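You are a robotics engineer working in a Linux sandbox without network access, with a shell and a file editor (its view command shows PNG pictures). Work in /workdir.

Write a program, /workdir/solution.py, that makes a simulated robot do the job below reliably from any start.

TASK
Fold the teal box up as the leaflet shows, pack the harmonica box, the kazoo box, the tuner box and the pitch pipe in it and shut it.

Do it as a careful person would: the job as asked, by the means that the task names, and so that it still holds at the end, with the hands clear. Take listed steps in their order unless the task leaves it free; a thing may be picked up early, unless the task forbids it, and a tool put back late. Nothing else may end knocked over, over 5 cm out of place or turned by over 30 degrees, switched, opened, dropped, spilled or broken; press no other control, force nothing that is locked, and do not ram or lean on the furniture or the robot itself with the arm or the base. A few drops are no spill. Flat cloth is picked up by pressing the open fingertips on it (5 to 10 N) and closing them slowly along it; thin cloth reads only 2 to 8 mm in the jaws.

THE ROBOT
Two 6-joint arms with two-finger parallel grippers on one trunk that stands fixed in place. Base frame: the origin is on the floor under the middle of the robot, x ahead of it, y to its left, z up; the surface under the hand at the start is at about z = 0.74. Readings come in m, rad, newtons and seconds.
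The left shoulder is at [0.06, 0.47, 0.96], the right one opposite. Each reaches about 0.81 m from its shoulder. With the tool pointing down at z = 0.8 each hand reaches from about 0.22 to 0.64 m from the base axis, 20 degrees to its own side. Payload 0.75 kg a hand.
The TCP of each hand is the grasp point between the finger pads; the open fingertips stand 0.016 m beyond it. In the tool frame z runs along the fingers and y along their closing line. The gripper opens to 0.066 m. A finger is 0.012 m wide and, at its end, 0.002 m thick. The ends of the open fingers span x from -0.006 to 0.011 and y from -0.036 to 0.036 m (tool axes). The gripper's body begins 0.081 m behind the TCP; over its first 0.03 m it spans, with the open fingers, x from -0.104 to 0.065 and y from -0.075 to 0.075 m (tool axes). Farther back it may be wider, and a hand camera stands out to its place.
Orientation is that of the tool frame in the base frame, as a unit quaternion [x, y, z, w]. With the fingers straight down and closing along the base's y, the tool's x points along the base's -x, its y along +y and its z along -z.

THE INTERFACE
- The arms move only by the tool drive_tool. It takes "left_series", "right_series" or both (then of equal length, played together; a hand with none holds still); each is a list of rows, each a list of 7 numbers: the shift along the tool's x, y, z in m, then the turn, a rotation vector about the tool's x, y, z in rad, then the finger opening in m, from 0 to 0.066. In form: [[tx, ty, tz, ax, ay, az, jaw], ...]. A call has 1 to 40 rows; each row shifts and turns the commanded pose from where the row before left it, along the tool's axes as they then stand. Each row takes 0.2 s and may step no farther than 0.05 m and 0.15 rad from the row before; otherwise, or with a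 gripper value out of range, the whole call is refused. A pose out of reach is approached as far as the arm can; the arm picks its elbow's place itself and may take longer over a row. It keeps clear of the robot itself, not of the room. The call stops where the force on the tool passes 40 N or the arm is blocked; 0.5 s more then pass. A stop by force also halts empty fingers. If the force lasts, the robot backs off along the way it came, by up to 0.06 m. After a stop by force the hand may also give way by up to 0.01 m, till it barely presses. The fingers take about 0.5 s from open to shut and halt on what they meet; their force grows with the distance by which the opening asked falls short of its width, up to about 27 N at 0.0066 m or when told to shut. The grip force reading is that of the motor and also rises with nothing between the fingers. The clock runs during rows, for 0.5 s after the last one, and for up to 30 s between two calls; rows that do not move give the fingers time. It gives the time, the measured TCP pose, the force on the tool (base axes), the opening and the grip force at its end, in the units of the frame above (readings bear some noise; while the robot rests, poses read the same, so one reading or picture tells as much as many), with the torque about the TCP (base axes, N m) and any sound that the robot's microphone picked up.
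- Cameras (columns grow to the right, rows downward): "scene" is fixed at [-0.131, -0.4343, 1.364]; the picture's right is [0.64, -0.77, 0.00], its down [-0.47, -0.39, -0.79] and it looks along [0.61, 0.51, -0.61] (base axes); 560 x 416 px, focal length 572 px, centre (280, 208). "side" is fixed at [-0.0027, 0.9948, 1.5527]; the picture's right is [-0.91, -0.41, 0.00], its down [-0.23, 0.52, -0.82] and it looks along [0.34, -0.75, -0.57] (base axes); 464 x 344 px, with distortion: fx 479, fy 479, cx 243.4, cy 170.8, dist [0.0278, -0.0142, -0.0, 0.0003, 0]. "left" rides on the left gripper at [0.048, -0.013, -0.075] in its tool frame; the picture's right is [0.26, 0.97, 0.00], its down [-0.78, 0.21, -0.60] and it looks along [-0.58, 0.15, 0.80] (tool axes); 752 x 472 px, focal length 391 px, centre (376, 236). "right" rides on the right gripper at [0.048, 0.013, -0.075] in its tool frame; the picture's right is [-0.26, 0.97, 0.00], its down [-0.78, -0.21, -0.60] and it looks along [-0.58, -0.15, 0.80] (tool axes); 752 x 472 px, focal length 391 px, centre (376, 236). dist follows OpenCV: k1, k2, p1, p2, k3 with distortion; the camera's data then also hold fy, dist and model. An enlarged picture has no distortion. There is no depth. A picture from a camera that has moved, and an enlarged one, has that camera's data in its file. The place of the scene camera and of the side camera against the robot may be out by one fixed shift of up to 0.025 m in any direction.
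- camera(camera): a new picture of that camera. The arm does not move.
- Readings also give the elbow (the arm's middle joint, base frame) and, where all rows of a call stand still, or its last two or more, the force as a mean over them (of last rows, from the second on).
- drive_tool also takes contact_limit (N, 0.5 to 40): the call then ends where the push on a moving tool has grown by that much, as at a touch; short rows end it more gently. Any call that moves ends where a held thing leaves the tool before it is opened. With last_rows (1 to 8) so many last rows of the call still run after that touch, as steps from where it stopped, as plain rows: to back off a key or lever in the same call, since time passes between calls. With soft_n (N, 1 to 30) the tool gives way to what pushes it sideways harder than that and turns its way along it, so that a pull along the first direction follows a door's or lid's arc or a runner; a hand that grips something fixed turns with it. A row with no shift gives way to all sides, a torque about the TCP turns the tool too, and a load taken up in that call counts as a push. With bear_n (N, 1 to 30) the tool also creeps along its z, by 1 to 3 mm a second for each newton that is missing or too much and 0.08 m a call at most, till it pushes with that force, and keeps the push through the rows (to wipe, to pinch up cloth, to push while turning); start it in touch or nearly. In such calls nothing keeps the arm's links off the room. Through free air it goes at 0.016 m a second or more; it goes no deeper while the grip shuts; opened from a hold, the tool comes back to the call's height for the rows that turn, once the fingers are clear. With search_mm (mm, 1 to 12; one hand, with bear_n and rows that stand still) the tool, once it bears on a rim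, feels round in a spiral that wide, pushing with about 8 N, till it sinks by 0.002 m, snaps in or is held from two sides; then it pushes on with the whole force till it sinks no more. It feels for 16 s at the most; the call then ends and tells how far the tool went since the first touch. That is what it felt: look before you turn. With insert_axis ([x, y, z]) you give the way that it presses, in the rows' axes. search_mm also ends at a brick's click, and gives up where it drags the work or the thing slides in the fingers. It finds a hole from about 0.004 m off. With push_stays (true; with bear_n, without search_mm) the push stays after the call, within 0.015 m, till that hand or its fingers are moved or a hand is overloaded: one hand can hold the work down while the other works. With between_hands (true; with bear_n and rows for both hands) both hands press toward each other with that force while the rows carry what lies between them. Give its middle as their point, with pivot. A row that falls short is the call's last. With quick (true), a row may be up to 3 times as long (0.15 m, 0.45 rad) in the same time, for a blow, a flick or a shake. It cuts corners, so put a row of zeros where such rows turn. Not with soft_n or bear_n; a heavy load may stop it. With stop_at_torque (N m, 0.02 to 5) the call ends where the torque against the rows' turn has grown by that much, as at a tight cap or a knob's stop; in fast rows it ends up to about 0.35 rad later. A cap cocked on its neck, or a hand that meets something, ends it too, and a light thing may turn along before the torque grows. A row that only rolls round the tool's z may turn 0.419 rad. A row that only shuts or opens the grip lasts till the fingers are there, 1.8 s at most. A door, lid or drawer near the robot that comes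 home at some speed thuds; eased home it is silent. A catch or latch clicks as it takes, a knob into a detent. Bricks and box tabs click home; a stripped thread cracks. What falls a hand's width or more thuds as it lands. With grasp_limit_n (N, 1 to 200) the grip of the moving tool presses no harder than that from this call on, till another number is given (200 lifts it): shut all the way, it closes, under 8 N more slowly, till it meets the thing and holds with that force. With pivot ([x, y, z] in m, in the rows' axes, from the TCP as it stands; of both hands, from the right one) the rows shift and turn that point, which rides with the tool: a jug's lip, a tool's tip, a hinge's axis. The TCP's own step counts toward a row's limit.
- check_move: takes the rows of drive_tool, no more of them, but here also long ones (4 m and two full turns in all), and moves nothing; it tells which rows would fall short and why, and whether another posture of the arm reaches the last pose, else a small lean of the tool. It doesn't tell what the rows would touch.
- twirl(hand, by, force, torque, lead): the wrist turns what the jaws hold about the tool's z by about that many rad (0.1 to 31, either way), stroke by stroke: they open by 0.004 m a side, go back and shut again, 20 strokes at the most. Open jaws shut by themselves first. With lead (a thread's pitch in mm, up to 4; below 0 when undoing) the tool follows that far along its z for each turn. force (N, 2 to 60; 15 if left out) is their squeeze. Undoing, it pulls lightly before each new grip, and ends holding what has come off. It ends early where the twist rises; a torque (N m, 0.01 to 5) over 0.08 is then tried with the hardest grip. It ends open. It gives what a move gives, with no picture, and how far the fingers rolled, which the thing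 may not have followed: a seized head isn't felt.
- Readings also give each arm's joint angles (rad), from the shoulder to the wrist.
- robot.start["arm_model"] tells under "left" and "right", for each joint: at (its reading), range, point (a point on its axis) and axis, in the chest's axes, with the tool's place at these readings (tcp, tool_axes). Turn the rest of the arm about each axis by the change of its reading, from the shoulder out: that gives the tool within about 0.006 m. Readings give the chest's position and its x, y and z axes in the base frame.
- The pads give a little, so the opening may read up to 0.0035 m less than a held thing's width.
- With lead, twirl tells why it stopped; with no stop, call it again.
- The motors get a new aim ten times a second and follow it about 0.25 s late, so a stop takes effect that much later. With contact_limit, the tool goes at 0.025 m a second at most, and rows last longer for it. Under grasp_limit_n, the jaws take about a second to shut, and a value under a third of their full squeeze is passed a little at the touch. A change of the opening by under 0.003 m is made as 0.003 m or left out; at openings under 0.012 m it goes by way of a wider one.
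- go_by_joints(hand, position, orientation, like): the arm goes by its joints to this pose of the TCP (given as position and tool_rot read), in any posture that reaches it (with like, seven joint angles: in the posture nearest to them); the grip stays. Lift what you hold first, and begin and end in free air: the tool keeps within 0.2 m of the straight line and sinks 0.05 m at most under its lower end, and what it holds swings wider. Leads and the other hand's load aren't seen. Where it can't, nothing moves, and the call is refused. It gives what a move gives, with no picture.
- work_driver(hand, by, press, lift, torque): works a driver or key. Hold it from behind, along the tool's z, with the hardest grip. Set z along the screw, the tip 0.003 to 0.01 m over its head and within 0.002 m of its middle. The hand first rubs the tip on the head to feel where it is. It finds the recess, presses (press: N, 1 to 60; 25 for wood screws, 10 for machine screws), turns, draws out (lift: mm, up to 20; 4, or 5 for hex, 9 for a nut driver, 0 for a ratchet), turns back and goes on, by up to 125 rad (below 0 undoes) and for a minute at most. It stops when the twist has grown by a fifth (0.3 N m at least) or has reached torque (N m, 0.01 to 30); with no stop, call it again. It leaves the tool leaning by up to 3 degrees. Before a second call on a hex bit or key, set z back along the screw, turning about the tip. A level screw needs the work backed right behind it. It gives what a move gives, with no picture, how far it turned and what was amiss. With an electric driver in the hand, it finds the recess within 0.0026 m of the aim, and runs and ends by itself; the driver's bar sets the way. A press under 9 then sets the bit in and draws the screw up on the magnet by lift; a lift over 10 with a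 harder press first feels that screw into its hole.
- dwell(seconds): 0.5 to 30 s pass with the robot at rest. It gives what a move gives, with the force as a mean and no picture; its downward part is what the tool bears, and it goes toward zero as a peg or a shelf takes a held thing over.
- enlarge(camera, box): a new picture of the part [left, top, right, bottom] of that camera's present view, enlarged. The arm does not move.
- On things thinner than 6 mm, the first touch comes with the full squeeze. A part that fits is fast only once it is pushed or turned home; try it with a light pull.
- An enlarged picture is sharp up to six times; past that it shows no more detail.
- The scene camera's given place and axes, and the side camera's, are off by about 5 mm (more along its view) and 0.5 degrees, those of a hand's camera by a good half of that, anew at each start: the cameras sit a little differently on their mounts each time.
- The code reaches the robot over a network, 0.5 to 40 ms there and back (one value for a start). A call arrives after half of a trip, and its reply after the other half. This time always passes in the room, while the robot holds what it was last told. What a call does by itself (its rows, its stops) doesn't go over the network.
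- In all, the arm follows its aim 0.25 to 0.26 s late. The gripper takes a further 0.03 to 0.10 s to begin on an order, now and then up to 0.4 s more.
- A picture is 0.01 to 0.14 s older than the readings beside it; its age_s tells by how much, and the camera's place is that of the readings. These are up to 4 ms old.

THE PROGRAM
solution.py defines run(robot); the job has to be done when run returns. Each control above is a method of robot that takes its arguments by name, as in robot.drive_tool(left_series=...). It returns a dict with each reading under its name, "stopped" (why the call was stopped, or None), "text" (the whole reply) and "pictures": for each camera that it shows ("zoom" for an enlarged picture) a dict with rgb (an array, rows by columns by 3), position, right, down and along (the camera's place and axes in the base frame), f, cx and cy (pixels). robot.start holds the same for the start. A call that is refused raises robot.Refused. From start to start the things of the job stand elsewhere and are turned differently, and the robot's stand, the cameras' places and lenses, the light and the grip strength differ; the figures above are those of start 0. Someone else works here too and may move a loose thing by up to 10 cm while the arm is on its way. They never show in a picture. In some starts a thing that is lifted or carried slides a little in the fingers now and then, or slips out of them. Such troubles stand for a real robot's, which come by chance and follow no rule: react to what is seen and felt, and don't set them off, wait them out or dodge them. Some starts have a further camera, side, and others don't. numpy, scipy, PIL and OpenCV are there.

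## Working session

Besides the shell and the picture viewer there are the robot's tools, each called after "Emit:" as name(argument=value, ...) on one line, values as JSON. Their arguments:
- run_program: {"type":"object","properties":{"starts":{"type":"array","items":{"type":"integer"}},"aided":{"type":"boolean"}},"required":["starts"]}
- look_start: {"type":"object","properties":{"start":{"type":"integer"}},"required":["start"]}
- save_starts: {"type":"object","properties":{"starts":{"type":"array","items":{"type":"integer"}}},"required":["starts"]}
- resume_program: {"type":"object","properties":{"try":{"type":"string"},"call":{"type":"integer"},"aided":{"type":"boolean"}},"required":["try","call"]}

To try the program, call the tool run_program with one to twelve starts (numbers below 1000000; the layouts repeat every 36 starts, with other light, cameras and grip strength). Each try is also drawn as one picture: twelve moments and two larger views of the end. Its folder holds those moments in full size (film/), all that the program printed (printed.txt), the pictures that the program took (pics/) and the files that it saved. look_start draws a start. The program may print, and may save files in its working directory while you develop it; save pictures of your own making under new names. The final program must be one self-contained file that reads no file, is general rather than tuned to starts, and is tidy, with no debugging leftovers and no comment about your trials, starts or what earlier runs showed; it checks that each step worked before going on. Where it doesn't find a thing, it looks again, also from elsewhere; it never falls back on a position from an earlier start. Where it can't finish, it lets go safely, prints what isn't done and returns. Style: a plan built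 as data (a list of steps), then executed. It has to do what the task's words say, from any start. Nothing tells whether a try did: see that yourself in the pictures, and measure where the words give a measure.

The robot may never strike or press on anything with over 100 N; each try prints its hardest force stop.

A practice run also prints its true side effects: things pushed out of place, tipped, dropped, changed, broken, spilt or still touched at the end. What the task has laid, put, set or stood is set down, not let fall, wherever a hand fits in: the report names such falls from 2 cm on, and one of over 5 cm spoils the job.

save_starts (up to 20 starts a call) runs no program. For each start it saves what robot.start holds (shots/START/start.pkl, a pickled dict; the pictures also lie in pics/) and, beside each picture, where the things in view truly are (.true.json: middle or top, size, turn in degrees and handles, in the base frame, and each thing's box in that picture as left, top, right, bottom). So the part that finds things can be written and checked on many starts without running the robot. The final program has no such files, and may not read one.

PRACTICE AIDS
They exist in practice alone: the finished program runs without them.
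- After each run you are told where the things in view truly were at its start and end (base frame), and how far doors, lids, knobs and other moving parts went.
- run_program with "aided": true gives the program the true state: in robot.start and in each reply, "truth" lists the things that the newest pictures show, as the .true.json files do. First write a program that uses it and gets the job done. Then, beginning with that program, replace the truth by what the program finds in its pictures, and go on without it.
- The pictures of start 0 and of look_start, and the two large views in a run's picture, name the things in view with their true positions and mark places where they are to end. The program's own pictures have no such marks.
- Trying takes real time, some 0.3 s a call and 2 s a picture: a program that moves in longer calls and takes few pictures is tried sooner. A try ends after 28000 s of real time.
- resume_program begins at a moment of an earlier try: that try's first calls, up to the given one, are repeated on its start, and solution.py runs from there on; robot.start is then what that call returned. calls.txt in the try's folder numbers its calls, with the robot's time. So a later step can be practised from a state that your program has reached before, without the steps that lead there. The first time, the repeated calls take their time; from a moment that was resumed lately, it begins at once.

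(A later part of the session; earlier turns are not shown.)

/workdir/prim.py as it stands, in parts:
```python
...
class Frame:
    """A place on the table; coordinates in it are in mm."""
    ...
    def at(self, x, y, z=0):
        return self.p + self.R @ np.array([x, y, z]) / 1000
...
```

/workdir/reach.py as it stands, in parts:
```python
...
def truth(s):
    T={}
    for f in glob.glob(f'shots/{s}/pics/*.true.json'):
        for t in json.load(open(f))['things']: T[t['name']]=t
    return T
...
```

```bash
cd /workdir && ls -la && cat core.py
```

```text
total 200
drwxr-xr-x  7 agent agent  4096 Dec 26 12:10 .
drwxr-xr-x 22 root  root   4096 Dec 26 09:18 ..
-rw-r--r--  1 agent agent   757 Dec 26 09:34 an1.py
-rw-r--r--  1 agent agent  1288 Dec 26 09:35 an2.py
-rw-r--r--  1 agent agent  3245 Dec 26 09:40 an3.py
-rw-r--r--  1 agent agent   936 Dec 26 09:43 an4.py
-rw-r--r--  1 agent agent  1310 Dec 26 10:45 an5.py
-rw-r--r--  1 agent agent  9771 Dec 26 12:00 core.py
-rw-r--r--  1 agent agent  3326 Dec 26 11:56 dev.py
-rw-r--r--  1 agent agent  1755 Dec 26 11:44 eartab.py
-rw-r--r--  1 agent agent   590 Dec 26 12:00 exp.py
-rw-r--r--  1 agent agent   490 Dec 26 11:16 exp_side.py
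-rw-r--r--  1 agent agent  1684 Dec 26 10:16 fake.py
-rw-r--r--  1 agent agent   173 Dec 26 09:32 last.sh
-rw-r--r--  1 agent agent   105 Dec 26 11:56 lg.sh
-rw-r--r--  1 agent agent  6239 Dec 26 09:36 lib0.py
-rw-r--r--  1 agent agent 18493 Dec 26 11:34 lsim.py
-rw-r--r--  1 agent agent   121 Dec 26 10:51 mk.sh
-rw-r--r--  1 agent agent   662 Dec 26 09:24 mont.py
-rw-r--r--  1 agent agent  9848 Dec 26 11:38 old_prim_sweep.py
-rw-r--r--  1 agent agent  1341 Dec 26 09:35 outl.py
drwxr-xr-x  2 agent agent  4096 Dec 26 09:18 pics
-rw-r--r--  1 agent agent  9435 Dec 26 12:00 prim.py
-rw-r--r--  1 agent agent  1557 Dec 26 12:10 reach.py
-rw-r--r--  1 agent agent  1780 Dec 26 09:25 rect.py
drwxr-xr-x 27 agent agent  4096 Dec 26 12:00 runs
drwxr-xr-x 22 agent agent  4096 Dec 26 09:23 shots
-rw-r--r--  1 agent agent 23122 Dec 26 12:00 solution.py
drwxr-xr-x  3 agent agent  4096 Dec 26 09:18 start0
drwxr-xr-x  2 agent agent  4096 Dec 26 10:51 tmp
-rw-r--r--  1 agent agent  1639 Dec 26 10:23 top.py
-rw-r--r--  1 agent agent  3063 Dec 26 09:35 vis0.py
import numpy as np
from scipy.spatial.transform import Rotation as Rot

HANDS = ('left', 'right')
UP = np.array([0.0, 0.0, 1.0])
DOWN = np.diag([-1.0, 1.0, -1.0])
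OPEN = 0.066
JOINTS = [0, 1, 3, 4, 5, 6]


def turn(v):
    v = np.asarray(v, float)
    a = np.sqrt(v @ v)
    if a < 1e-12:
        return np.eye(3)
    x, y, z = v / a
    K = np.array([[0, -z, y], [z, 0, -x], [-y, x, 0]])
    return np.eye(3) + np.sin(a) * K + (1 - np.cos(a)) * K @ K


def turn_of(R):
    return Rot.from_matrix(R).as_rotvec()


def unit(v):
    v = np.asarray(v, float)
    return v / np.linalg.norm(v)


def Rx(deg):
    return turn([np.radians(deg), 0, 0])


def Ry(deg):
    return turn([0, np.radians(deg), 0])


def Rz(deg):
    return turn([0, 0, np.radians(deg)])


class Unreachable(Exception):
    pass


class Arm:
    """Kinematics of one arm, and the aims that bring it to a pose in spite of its friction."""
    GIVE = np.array([6.5, 3.6, 4.2, 15, 15, 50]) / 1000
    MAX_REACH = 0.596

    def __init__(self, name, start):
        model, chest = start['arm_model'][name], np.array(start['chest position'])
        self.name = name
        self.q0 = np.array(model['at'])[JOINTS]
        self.points = np.array(model['point'])[JOINTS] + chest
        self.axes = np.array([unit(model['axis'][j]) for j in JOINTS])
        self.limits = np.array(model['range'])[JOINTS]
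        self.p0 = np.array(model['tcp']) + chest
        self.R0 = Rot.from_matrix(np.array(model['tool_axes']).T).as_matrix()
        self.shoulder = self.points[1]
        self.offset = np.zeros(6)
        self.q = self.q0.copy()
        self.goal = self.q0.copy()
        self.aim = self.fk(self.q0)
        self.sense = np.zeros(6)
        self.trim = np.zeros(6)
        self.push = np.zeros(3)
        self.jaw = self.jaw_sent = OPEN

    def chain(self, q):
        R, t, axes, points = np.eye(3), np.zeros(3), [], []
        for axis, point, angle in zip(self.axes, self.points, q - self.q0):
            axes.append(R @ axis)
            points.append(R @ point + t)
            r = turn(axis * angle)
            t, R = t + R @ (point - r @ point), R @ r
        return R @ self.p0 + t, R @ self.R0, np.array(axes), np.array(points)

    def fk(self, q):
        return self.chain(q)[:2]

    def jacobian(self, q):
        p, R, axes, points = self.chain(q)
        return p, R, np.vstack([np.cross(axes, p - points).T, axes.T])

    def ik(self, p, R, q):
        if np.linalg.norm(p - 0.2 * R[:, 2] - self.shoulder) > self.MAX_REACH:
            raise Unreachable('%s arm: too far' % self.name)
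        q = np.array(q, float)
        for _ in range(60):
            p1, R1, J = self.jacobian(q)
            e = np.r_[p - p1, turn_of(R @ R1.T)]
            if np.abs(e).max() < 2e-5:
                if (q < self.limits[:, 0] + 0.04).any() or (q > self.limits[:, 1] - 0.04).any():
                    raise Unreachable('%s arm: joint at its end %s' % (self.name, q))
                return q
            d = np.linalg.solve(J.T @ J + 1e-6 * np.eye(6), J.T @ e)
            q += d * min(1, 0.3 / np.abs(d).max())
        raise Unreachable('%s arm: no posture' % self.name)

    def posture(self, p, R):
        """Joint angles for a pose, elbow up and wrist unflipped."""
        d = (p - 0.2 * R[:, 2] - self.shoulder)[:2]
        heading = np.arctan2(d[1], d[0])
        seed = np.array([heading, 0.4, 1.2, 0, 1.5, 0])
        twist = Rot.from_matrix(self.fk(seed)[1].T @ R).as_quat()
        seed[5] = (2 * np.arctan2(twist[2], twist[3]) * np.sign(self.axes[5] @ self.R0[:, 2]) + np.pi) % (2 * np.pi) - np.pi
        return self.ik(p, R, seed) - self.offset

    def pose(self):
        return self.fk(self.q + self.offset)

    def target(self):
        return self.fk(self.goal + self.offset)

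    def lag(self, q):
        """Middle and half width of the band in which each joint comes to rest beside its aim."""
        p, R, axes, points = self.chain(q)
        masses = [(0.8, 0.3 * points[1] + 0.7 * points[2]), (0.9, points[3]), (0.7, p - 0.11 * R[:, 2])]
        load = sum(9.81 * m * np.linalg.norm((c - self.shoulder)[:2]) for m, c in masses)
        half = 0.00205 * load
        return np.array([0, 0.004 + half, 0.008, 0, 0, 0]), np.array([0.002, half, 0.008, 0.003, 0.004, 0.0035])

    def row(self, q, jaw, push):
        """The row that takes the joints on to q while the tool pushes with the force push."""
        self.sense = np.clip(self.sense + (q - self.goal) / 0.002, -1, 1)
        self.goal, self.jaw, self.push = q, jaw, push
        middle, half = self.lag(q)
        torque = self.jacobian(q)[2][:3].T @ push
        sense = self.sense.copy()
        sense[1:3] += (np.sign(torque) - sense)[1:3] * min(1, np.linalg.norm(push) / 8)
        aim = q - middle + half * sense + self.trim + self.GIVE * torque
        (p0, R0), (p1, R1) = self.aim, self.fk(aim)
        self.aim = p1, R1
        if abs(jaw - self.jaw_sent) >= 0.003 or jaw in (0, OPEN):
            self.jaw_sent = jaw
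        return [float(x) for x in np.r_[R0.T @ (p1 - p0), turn_of(R0.T @ R1), self.jaw_sent]]


class Rig:
    def __init__(self, robot):
        self.robot = robot
        self.arm = {h: Arm(h, robot.start) for h in HANDS}
        self.note(robot.start)

    def note(self, reply):
        if 'clock' in reply:
            self.last = reply
            for h, arm in self.arm.items():
                arm.q = np.array(reply[h + '_joint angles'])[JOINTS]
        return reply

    def sync(self, hand, q=None):
        """Go by the joints, which also makes the commanded pose known again."""
        arm = self.arm[hand]
        q = arm.q if q is None else q
        p, R = arm.fk(q)
        self.note(self.robot.go_by_joints(hand=hand, position=p.tolist(), orientation=Rot.from_matrix(R).as_quat().tolist(),
                                          like=np.insert(q, 2, 0.0).tolist()))
        arm.aim, arm.goal, arm.trim, arm.push = (p, R), arm.q.copy(), np.zeros(6), np.zeros(3)

    def path(self, hand, marks, step=0.025):
        """Joint rows through marks, each (position, rotation, jaw, push); None keeps a value."""
        arm = self.arm[hand]
        (p0, R0), jaw0, push0, q, rows = arm.target(), arm.jaw, arm.push, arm.goal, []
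        for mark in marks:
            mark = tuple(mark) + (None,) * (5 - len(mark))
            p, R, jaw, push, pace = (a if m is None else m for m, a in zip(mark, (p0, R0, jaw0, push0, step)))
            p, push, w = np.asarray(p, float), np.asarray(push, float), turn_of(R @ R0.T)
            n = max(1, int(np.ceil(max(np.linalg.norm(p - p0) / pace, np.linalg.norm(w) / min(0.1, pace * 10),
                                       np.linalg.norm(push - push0) / 6))))
            for u in np.arange(1, n + 1) / n:
                q = arm.ik(p0 + (p - p0) * u, turn(w * u) @ R0, q + arm.offset) - arm.offset
                rows.append((q, jaw0 + (jaw - jaw0) * u, push0 + (push - push0) * u))
            p0, R0, jaw0, push0 = p, R, jaw, push
        return rows

    def play(self, paths, **options):
        n = max(len(rows) for rows in paths.values())
        for i in range(0, n, 40):
            before = {h: dict(vars(self.arm[h])) for h in paths}
            series = {h + '_series': [self.arm[h].row(*rows[min(k, len(rows) - 1)]) for k in range(i, min(n, i + 40))]
                      for h, rows in paths.items()}
            verdict = self.robot.check_move(**series)['text']
            if 'short' in verdict:
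                for h in paths:
                    vars(self.arm[h]).update(before[h])
                raise Unreachable(verdict)
            reply = self.note(self.robot.drive_tool(**series, **options))
            if reply['stopped']:
                for h in paths:
                    arm = self.arm[h]
                    arm.aim = arm.fk(arm.q - arm.lag(arm.q)[0])
                    arm.goal, arm.trim, arm.push = arm.q.copy(), np.zeros(6), np.zeros(3)
                return reply['stopped']

    def move(self, hand, *marks, step=0.025, **options):
        return self.play({hand: self.path(hand, marks, step)}, **options)

    def travel(self, hand, mark):
        """Go through free air, joint by joint, to a mark."""
        arm = self.arm[hand]
        q0, q1 = arm.goal, arm.posture(*mark[:2])
        way = [arm.fk(q0 + (q1 - q0) * u) for u in np.linspace(0, 1, 11)]
        n = 1 + int(10 * max(max(np.linalg.norm(b[0] - a[0]) / 0.035, np.linalg.norm(turn_of(b[1] @ a[1].T)) / 0.11)
                             for a, b in zip(way, way[1:])))
        floor, rows = min(way[0][0][2], way[-1][0][2]), []
        for u in np.arange(1, n + 1) / n:
            q = q0 + (q1 - q0) * u
            p, R = arm.fk(q)
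            rows.append((arm.ik(np.r_[p[:2], floor], R, q) if p[2] < floor - 0.001 else q, mark[2], np.zeros(3)))
        return self.play({hand: rows})

    def both(self, left, right, step=0.025):
        return self.play({'left': self.path('left', left, step), 'right': self.path('right', right, step)})

    def settle(self, hand, tolerance=0.0012, tries=4):
        """Trim the aim till the free hand stands where it was sent."""
        arm = self.arm[hand]
        goal = arm.goal.copy()
        for _ in range(tries):
            miss = arm.target()[0] - arm.pose()[0]
            if np.linalg.norm(miss) < tolerance:
                break
            d = goal - arm.q
            d[:3] = np.linalg.solve(arm.jacobian(arm.q)[2][:3, :3], miss)
            d[3:] = 0
            middle, half = arm.lag(goal)
            onward = np.where(np.abs(d) > 0.0012, np.sign(d), arm.sense)
            arm.trim = np.clip(arm.trim + np.where(onward * arm.sense > 0, 0.9, 0.6) * d, -0.02, 0.02)
            arm.sense = onward
            self.play({hand: [(goal, arm.jaw, arm.push)]})
```

```bash
cd /workdir && cat dev.py && cat prim.py && cat exp.py && cat mk.sh lg.sh
```

```text
import pickle,os
_P=dict(kv.split('=') for kv in os.environ.get('PAR','').split())
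def PAR(k,v): return float(_P.get(k,v))
START=2
LOG=open('log.txt','w')
def log(*a):
    print(*[np.round(x,4) if isinstance(x,(np.ndarray,float)) else x for x in a],file=LOG); LOG.flush()
CAL2={'left':[-0.4,-1.9,7.1,-4.8,-13.9,-34.4],'right':[-15.6,-10.9,9.9,54.5,-13.2,-9.8]}
class Dev(Rig):
    def __init__(s,robot):
        s.truth={}; s.n=-1; s.hist={}
        if 'arm_model' not in robot.start or robot.start['clock']>0:
            st=pickle.load(open('/workdir/shots/%d/start.pkl'%START,'rb'))
            for k in ('arm_model','chest position'): robot.start[k]=st[k]
            if not robot.start.get('pictures'): robot.start['pictures']=st['pictures']
            s.start_pictures=st['pictures']
        else: s.start_pictures=robot.start['pictures']
        Rig.__init__(s,robot)
        s.local=getattr(robot,'local',False) is True
        if not s.local:
            for h in HANDS: s.arm[h].offset=np.array(CAL2[h])/1000
    def note(s,r):
        s.n+=1
        for t in r.get('truth',[]): s.truth[t['name']]=t
        s.cur={t['name'] for t in r.get('truth',[])}
        if r['stopped']: log('STOP',r['stopped'])
        elif 'clock' in r and not r['text'].strip().split('\n')[-1].startswith(('chest','stops so far')): log('TEXT',r['text'].strip().split('\n')[-1])
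        return Rig.note(s,r)
    def cam(s,c,box=None):
        r=s.note(s.robot.enlarge(camera=c,box=[float(x) for x in box]) if box is not None else s.robot.camera(camera=c))
        return r['pictures']['zoom' if box is not None else c]
    def view(s,P,az,el,size,tag=''):
        if s.local: s.robot.draw(np.array(P),az,el,size,tag)
    def zoom(s,P,size,cam='scene'):
        if s.local: return
        c=s.start_pictures[cam]; d=np.array(P)-c['position']; z=d@c['along']
        u=c['cx']+c['f']*(d@c['right'])/z; v=c['cy']+c['f']*(d@c['down'])/z; w=size*c['f']/z/2
        H,W=c['rgb'].shape[:2]; h=w*H/W; u=np.clip(u,w,W-w); v=np.clip(v,h,H-h)
        return s.cam(cam,[u-w,v-h,u+w,v+h])
class Box:
    def __init__(s,b):
        t=b.truth['teal box']; s.p=np.array([t['centre'][0],t['centre'][1],0.74]); s.R=Rz(t['yaw'])
    def P(s,x,y,z): return s.p+s.R@np.array([x,y,z])/1000
    def inv(s,p): return s.R.T@(p-s.p)*1000
def tipoff(side,j): return np.array([0.002,side*j/2,0.016])
def tcp(P,R,side=0,j=0): return P-R@tipoff(side,j)
def tip(b,h,side=0):
    p,R=b.arm[h].pose(); return p+R@tipoff(side,b.last[h+'_finger_gap'])
SH={'left side':'LS','right side':'RS','front wall':'FW','back wall':'BW','left front ear':'LF','right front ear':'RF','left back ear':'LB','right back ear':'RB','wall top':'WT','inner wall':'IW','lid':'LID','lid flap':'FL','left lid wing':'LW','right lid wing':'RW'}
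def state(b,tag='',h=None,side=0,extra=''):
    t=b.truth['teal box']
    s=' '.join('%s=%.0f%s'%(v,b.truth['teal box '+k]['now'],'' if 'teal box '+k in b.cur else '?') for k,v in SH.items() if 'teal box '+k in b.truth and abs(b.truth['teal box '+k]['now'])>0.6)
    e=extra
    if h: e=' tip %s F %s'%(' '.join('%.1f'%x for x in Box(b).inv(tip(b,h,side))),' '.join('%.0f'%x for x in b.last[h+'_ft_force']))
    log('%.1f'%b.last['clock'],tag,'box %d,%d,%d'%(t['centre'][0]*1000,t['centre'][1]*1000,t['yaw']),'tilt%d'%t['tilt'] if t['tilt'] else '',s,e)
def sin(deg): return np.sin(np.radians(deg))
def cos(deg): return np.cos(np.radians(deg))
def atan2(y, x): return np.degrees(np.arctan2(y, x))
def rest_after(angle): return max(0.0, 0.595 * (angle - 14.5))

class Frame:
    """A place on the table; coordinates in it are in mm."""
    def __init__(self, p, yaw):
        self.p, self.yaw, self.R = np.array([p[0], p[1], 0.74]), yaw, Rz(yaw)
    def at(self, x, y, z=0):
        return self.p + self.R @ np.array([x, y, z]) / 1000
    def local(self, p):
        return self.R.T @ (p - self.p) * 1000
    def sub(self, x, y, yaw):
        return Frame(self.at(x, y), self.yaw + yaw)

def boxframe(b):
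    t = b.truth['teal box']; return Frame(t['centre'], t['yaw'])

TAPER = 0.079
class Fork:
    """The open hand astride a crease. The frame's x points inward; lean > 0 tips the wrist inward."""
    def __init__(self, b, hand, frame, flip, length=48.5):
        self.b, self.hand, self.F, self.s, self.L = b, hand, frame, flip, length
    def R(self, lean):
        return self.F.R @ Ry(lean) @ Rz(-90 * self.s) @ DOWN
    def mark(self, finger, u, z, lean, gap, jaw=None, push=(0, 0), pace=None):
        R = self.R(lean)
        return (tcp(self.F.at(u, 0, z), R, finger * self.s, gap / 1000), R, np.clip(gap if jaw is None else jaw, 0, 66) / 1000,
                self.F.R @ [push[0], 0, -push[1]], pace)
    def gap(self): return self.b.last[self.hand + '_finger_gap'] * 1000
    def grip(self): return self.b.last[self.hand + '_grip_force']
    def tip(self, finger): return self.F.local(tip(self.b, self.hand, finger * self.s))[[0, 2]]
    def go(self, *marks, **k): return self.b.move(self.hand, *marks, **k)
    def st(self, tag):
        f = lambda s: ','.join('%.1f' % x for x in self.tip(s))
        state(self.b, tag, extra='out %s in %s gap %.1f grip %.1f F %s' % (f(-1), f(1), self.gap(), self.grip(), ','.join('%.0f' % x for x in self.F.R.T @ self.b.last[self.hand + '_ft_force'])))
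        if self.b.local and tag[0] == '*': self.b.view(self.F.at(0,0,40),self.F.yaw+90,0,0.19,tag)
    def face(self, angle, r):
        return np.array([-r * cos(angle) - 1.5 * sin(angle), 1.5 + r * sin(angle) - 1.5 * cos(angle)])
    def span(self, u, angle, lean):
        """Opening at which the outer finger touches the panel, the inner one standing at u."""
        d = self.face(angle, np.linspace(0, self.L, 100)) - [[u], [3.5]]
        depth, width = np.array([sin(lean), cos(lean)]) @ d, np.array([-cos(lean), sin(lean)]) @ d
        return (width - TAPER * depth)[depth >= min(0, depth[-1])].max()
    def lean_for(self, u, angle, depth):
        d = self.face(angle, self.L) - [u, 3.5]
        return atan2(d[1], -d[0]) - np.degrees(np.arcsin(min(1, depth / np.hypot(*d))))
    def stand(self, u, lean, gap, press, high=None):
        if high: self.b.travel(self.hand, self.mark(1, u, high, lean, gap))
        self.go(self.mark(1, u, 11, lean, gap)); self.b.settle(self.hand)
        self.go(self.mark(1, u, 3.5, lean, gap, pace=0.004), self.mark(1, u, 3.5, lean, gap, push=(0, press)))
    def stroke(self, start, goal, high=None, press=PAR('press',15)):
        edge = self.face(start, self.L); depth = max(edge[1] - 3.5, -1)
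        lean0 = np.interp(start, [2, 12], [-2.6, 0])
        self.stand(61 + edge[0], lean0, 66, press, high); self.st('stand')
        u = self.tip(1)[0]
        g = self.span(u, start, lean0)
        self.go(*[self.mark(1, u, 3.5, lean0, max(j, g), j, (2, press)) for j in (62.9, g - 3, g - 6.1, g - 6.1)], grasp_limit_n=np.interp(start, [3, 12, 30], [10, 7, PAR('sq',6)])); self.st('touch')
        self.F = self.F.sub(self.tip(1)[0] - u, 0, 0)
        angles = np.r_[np.arange(start, start + 4, 1 if start < 5 else 4), np.arange(start + 4, goal, 4), goal]
        leans = np.array([self.lean_for(u, a, depth) for a in angles])
        leans -= (leans[0] - lean0) * np.clip(1 - (angles - start) / 30, 0, 1)
        way = [(a, l, self.span(u, a, l)) for a, l in zip(angles, leans) if l <= 42.01 and a < l + 86]
        way = way[:1 + np.argmax([w[1] for w in way]) + 3] if len(way) == len(angles) else [w for w, a in zip(way, angles) if w[0] == a]
        self.go(*[self.mark(1, u, 3.5, l, g, g - np.interp(a, [70, 110], [8, 3]), (2, press + 0.1 * l)) for a, l, g in way])
        self.st('*fold %.0f' % way[-1][0])
        rest = rest_after(way[-1][0]); back = [w for w in way[::-2] if w[0] >= rest - 8]; u = self.tip(1)[0]
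        self.go(*[self.mark(1, u, 3.5, l, min(66, g + 2), None, (0, np.interp(a, [rest, rest + 20], [4, press]))) for a, l, g in back],
                self.mark(1, u, 11, back[-1][1], min(66, back[-1][2] + 4)))
        self.st('rest')
        return rest
    def lay(self, start, goal, depth=PAR('depth',9), most=PAR('most',20)):
        """Take the panel by its edge, bear down on it and lay it over."""
        r, edge = self.L - depth, self.face(start, self.L)
        lean0 = max(-10, start - 86)
        def lean(a): return np.clip(a - 84, lean0, np.interp(a, [150, 170], [42, 20]))
        def on(a, push, gap=2): return self.mark(-1, *self.face(a, r), lean(a), gap, gap if gap > 2 else 0, push)
        def load(a): return (np.interp(a, [75, 100, 130, 160], [1, 4, 4, 2]), np.interp(a, [70, 95, 125, 145], [5, 14, 15, most]))
        self.go(self.mark(0, edge[0] + 3, self.L + 14, lean0, 36), self.mark(0, self.face(start, r)[0] + 1.5, self.face(start, r)[1], lean0, 30)); self.b.settle(self.hand)
        self.go(on(start, (0, 0)), on(start, (0, 0)), grasp_limit_n=200); self.st('*grip')
        self.go(*[on(a, load(a)) for a in np.linspace(start, 132, 14)]); self.st('*swung')
        self.go(*[on(a, load(a), np.interp(a, [132, 138], [6, 15])) for a in np.linspace(132, goal, 10)]); self.st('*laid')
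        rest = rest_after(goal)
        def ease(a): return np.array(load(a)) * np.interp(a, [rest, rest + 25, goal], [0.2, 0.65, 0.8]) * [0, 1]
        self.go(*[on(a, ease(a), 15) for a in np.linspace(goal, 134, 5)], on(132, ease(132)), on(132, ease(132)))
        self.go(*[on(a, ease(a)) for a in np.linspace(132, rest, 12)])
        self.go(self.mark(0, *self.face(rest, r), lean(rest), 36), self.mark(0, 0, self.L + 14, 0, 36)); self.st('*rest')
        return rest

def prod(b, hand, P, z, push=0, tilt=None, pace=None, roll=0):
    """The shut fingertips on a point, leaning as much as the reach asks."""
    d = (P - b.arm[hand].shoulder)[:2]
    if tilt is None: tilt = np.clip(np.degrees(np.arcsin(np.clip((np.hypot(*d) - 0.57) / 0.2, 0, 1))), 0, 36)
    R = Rz(atan2(d[1], d[0])) @ Ry(-tilt) @ Rz(roll) @ DOWN
    return tcp(P + UP * z / 1000, R), R, 0, -push * UP, pace

def hold(b, hand, P, push, high=70, **k):
    b.travel(hand, prod(b, hand, P, high, **k))
    b.move(hand, prod(b, hand, P, 11, **k)); b.settle(hand)
    b.move(hand, prod(b, hand, P, 4, pace=0.004, **k), prod(b, hand, P, 4, push, **k))

def rise(b, hand, by=0.07):
    b.move(hand, (None, None, None, np.zeros(3)), (b.arm[hand].target()[0] + by * UP,))

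def slide(b, box, goal):
    spots = {'left': (0, 100), 'right': (np.interp(box.yaw, [-5, 20], [0, -70]), -158)}
    for h in HANDS: hold(b, h, box.at(*spots[h]), 10)
    way = [Frame(box.p + u * (goal.p - box.p), box.yaw + u * (goal.yaw - box.yaw)) for u in np.linspace(0, 1, 26)[1:]]
    for i in range(0,25,5):
        b.both(*[[prod(b, h, F.at(*spots[h]), 4, 10) for F in way[i:i+5]] for h in HANDS], step=0.05)
        state(b,'slide',extra=' '.join('%s %s F %s'%(h,boxframe(b).local(tip(b,h)).round(1),np.round(b.last[h+'_ft_force'])) for h in HANDS))
    for h in HANDS: rise(b, h)

EAR1 = (37, -78), [(-16, -24.7, -49.1), (0, -14.8, -52.0), (20, -4.7, -52.8), (40, 11.3, -49.3), (55, 23.2, -41.9), (70, 34.1, -29.2)]
EAR2 = (71, -32), [(10, 2.2, -48.4), (40, 15.8, -44.2), (60, 24.9, -38.9), (80, 35.0, -26.0), (100, 41.0, -7.8), (120, 41.4, 14.4), (135, 41.2, 22.5), (144, 39.2, 27.1)]
EAR3 = (84, -20), [(40, 19.2, -43.9), (60, 28.0, -37.5), (80, 36.8, -27.3), (100, 42.5, -10.8), (120, 42.6, 10.2), (135, 36.8, 24.0), (146, 35.2, 29.3)]

def sweep(b, box, sx, sy, course, start, goal, flip, high=None, press=PAR('epress', 17)):
    """One finger holds the card down while the other takes the ear round."""
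    anchor, table = np.array(course[0], float), np.array(course[1], float).T
    def mark(angle, z=3.5, push=0, pace=None):
        d = anchor - [np.interp(angle, table[0], t) for t in table[1:]]
        higher = 4 + 7 * sin(max(0, angle))
        gap = min(66, np.hypot(np.hypot(*d), higher))
        R = box.R @ Rz(atan2(-sy * d[1], -sx * d[0])) @ Ry(np.degrees(np.arcsin(higher / gap))) @ Rz(-90 * flip) @ DOWN
        return tcp(box.at(sx * (96.5 - anchor[0]), sy * (73.3 - anchor[1]), z), R, flip, gap / 1000), R, gap / 1000, -push * UP, pace
    first, last = start - 16, rest_after(goal) - 8
    b.travel('left', mark(first, 70))
    b.move('left', mark(first, 11)); b.settle('left')
    b.move('left', mark(first, pace=0.004), mark(first, push=press), grasp_limit_n=200); state(b, 'stand')
    if b.local: b.robot.hook=lambda i: i%7==6 and b.robot.cut(box.at(sx*60,sy*90), box.yaw, 0.16, ' '.join('%.0f'%v for k,v in b.robot.angles().items() if 'side' in k or 'front ear' in k))
    b.move('left', *[mark(a, push=press) for a in np.linspace(first, goal, 30)]); state(b, 'round')
    if b.local: b.robot.hook=None
    b.move('left', *[mark(a, push=press) for a in np.linspace(goal, last, 12)], mark(last, 11), mark(last, 70)); state(b, 'rest')
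PARK={'right':([0.33,-0.2,0.93],DOWN,0.0)}
def run(robot):
    b=Dev(robot)
    for h in HANDS: b.sync(h)
    now=lambda n:b.truth['teal box '+n]['now']
    slide(b,boxframe(b),Frame((0.41,0.26),0)); state(b,'slid')
    b.travel('right',PARK['right'])
    if not b.local: b.cam('side')
    for sx,n in ((1,'right'),):
        A=lambda:Fork(b,'left',boxframe(b).sub(96.5*sx,0,90+90*sx),-sx)
        A().stroke(0,33,high=70)
        for k in range(4):
            A().stroke(now(n+' side'),125)
            if now(n+' side')>56: break
        A().lay(now(n+' side'),150); rise(b,'left',0.03)
cat core.py dev.py prim.py exp.py > solution.py
OMP_NUM_THREADS=1 OPENBLAS_NUM_THREADS=1 python3 lsim.py ${1:-2} ${2:-0}
d=$(ls -d runs/* | tail -1); echo $d; cut -c1-${1:-190} $d/log.txt; tail -4 $d/printed.txt | cut -c1-300
```

View /workdir/start0/pics/000_scene.png

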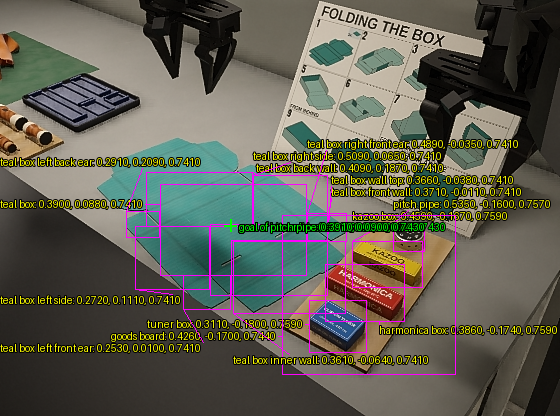

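```bash
cd /workdir && python3 - <<'E'
exec(open('reach.py').read().split("if __name__")[0])
for s in range(20):
    T=truth(s); t=T['teal box']; g=T['goods board']; G=Frame(g['centre'],g['yaw']); a,c=np.array(g['size'][:2])*500
    C=np.array([G.at(x,y) for x in(-a,a) for y in(-c,c)]); k=C[:,1].argmax()
    print(s,'box',np.round(t['centre'][:2],3),t['yaw'],'board',np.round(g['centre'][:2],3),g['yaw'],'top corner',np.round(C[k,:2],3),'others',[ (n,np.round(v['centre'][:2],2).tolist()) for n,v in T.items() if 'teal' not in n and not any(w in n for w in('harm','kazoo','tuner','pipe','goods','goal'))][:3])
E
```

```text
0 box [0.39  0.088] -11.0 board [ 0.426 -0.17 ] -85.0 top corner [ 0.57  -0.092] others []
1 box [0.447 0.097] 31.0 board [ 0.473 -0.205] -110.0 top corner [ 0.354 -0.093] others []
2 box [0.399 0.106] 19.0 board [ 0.423 -0.188] -86.0 top corner [ 0.568 -0.113] others []
3 box [0.475 0.16 ] -37.0 board [ 0.547 -0.139] -85.0 top corner [ 0.691 -0.061] others []
4 box [0.423 0.163] 20.0 board [ 0.485 -0.146] -104.0 top corner [ 0.355 -0.047] others []
5 box [0.521 0.236] 5.0 board [ 0.441 -0.112] -76.0 top corner [ 0.571 -0.013] others []
6 box [0.417 0.189] 9.0 board [ 0.423 -0.091] -90.0 top corner [ 0.573 -0.026] others []
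7 box [0.395 0.158] -20.0 board [ 0.417 -0.154] -108.0 top corner [ 0.294 -0.046] others []
8 box [0.405 0.213] -18.0 board [ 0.377 -0.164] 132.0 top corner [ 0.445 -0.015] others []
9 box [0.377 0.074] -21.0 board [ 0.432 -0.188] -80.0 top corner [ 0.568 -0.098] others []
10 box [0.354 0.142] -11.0 board [ 0.389 -0.162] 68.0 top corner [ 0.274 -0.046] others []
11 box [0.447 0.222] 38.0 board [ 0.425 -0.125] 105.0 top corner [ 0.553 -0.023] others []
12 box [0.378 0.239] -8.0 board [ 0.463 -0.099] -177.0 top corner [0.52  0.054] others []
13 box [0.501 0.277] 28.0 board [ 0.46  -0.066] 107.0 top corner [0.584 0.04 ] others []
14 box [0.47  0.192] -30.0 board [ 0.433 -0.111] -74.0 top corner [ 0.559 -0.007] others []
15 box [0.377 0.128] 8.0 board [ 0.432 -0.176] -91.0 top corner [ 0.283 -0.108] others []
16 box [0.358 0.197] 19.0 board [ 0.439 -0.094] -77.0 top corner [0.571 0.003] others []
17 box [0.37  0.276] -1.0 board [ 0.422 -0.066] -114.0 top corner [0.311 0.054] others []
18 box [0.377 0.196] 31.0 board [ 0.424 -0.096] -87.0 top corner [ 0.57  -0.023] others []
19 box [0.418 0.203] 2.0 board [ 0.432 -0.102] -96.0 top corner [ 0.29  -0.022] others []
```

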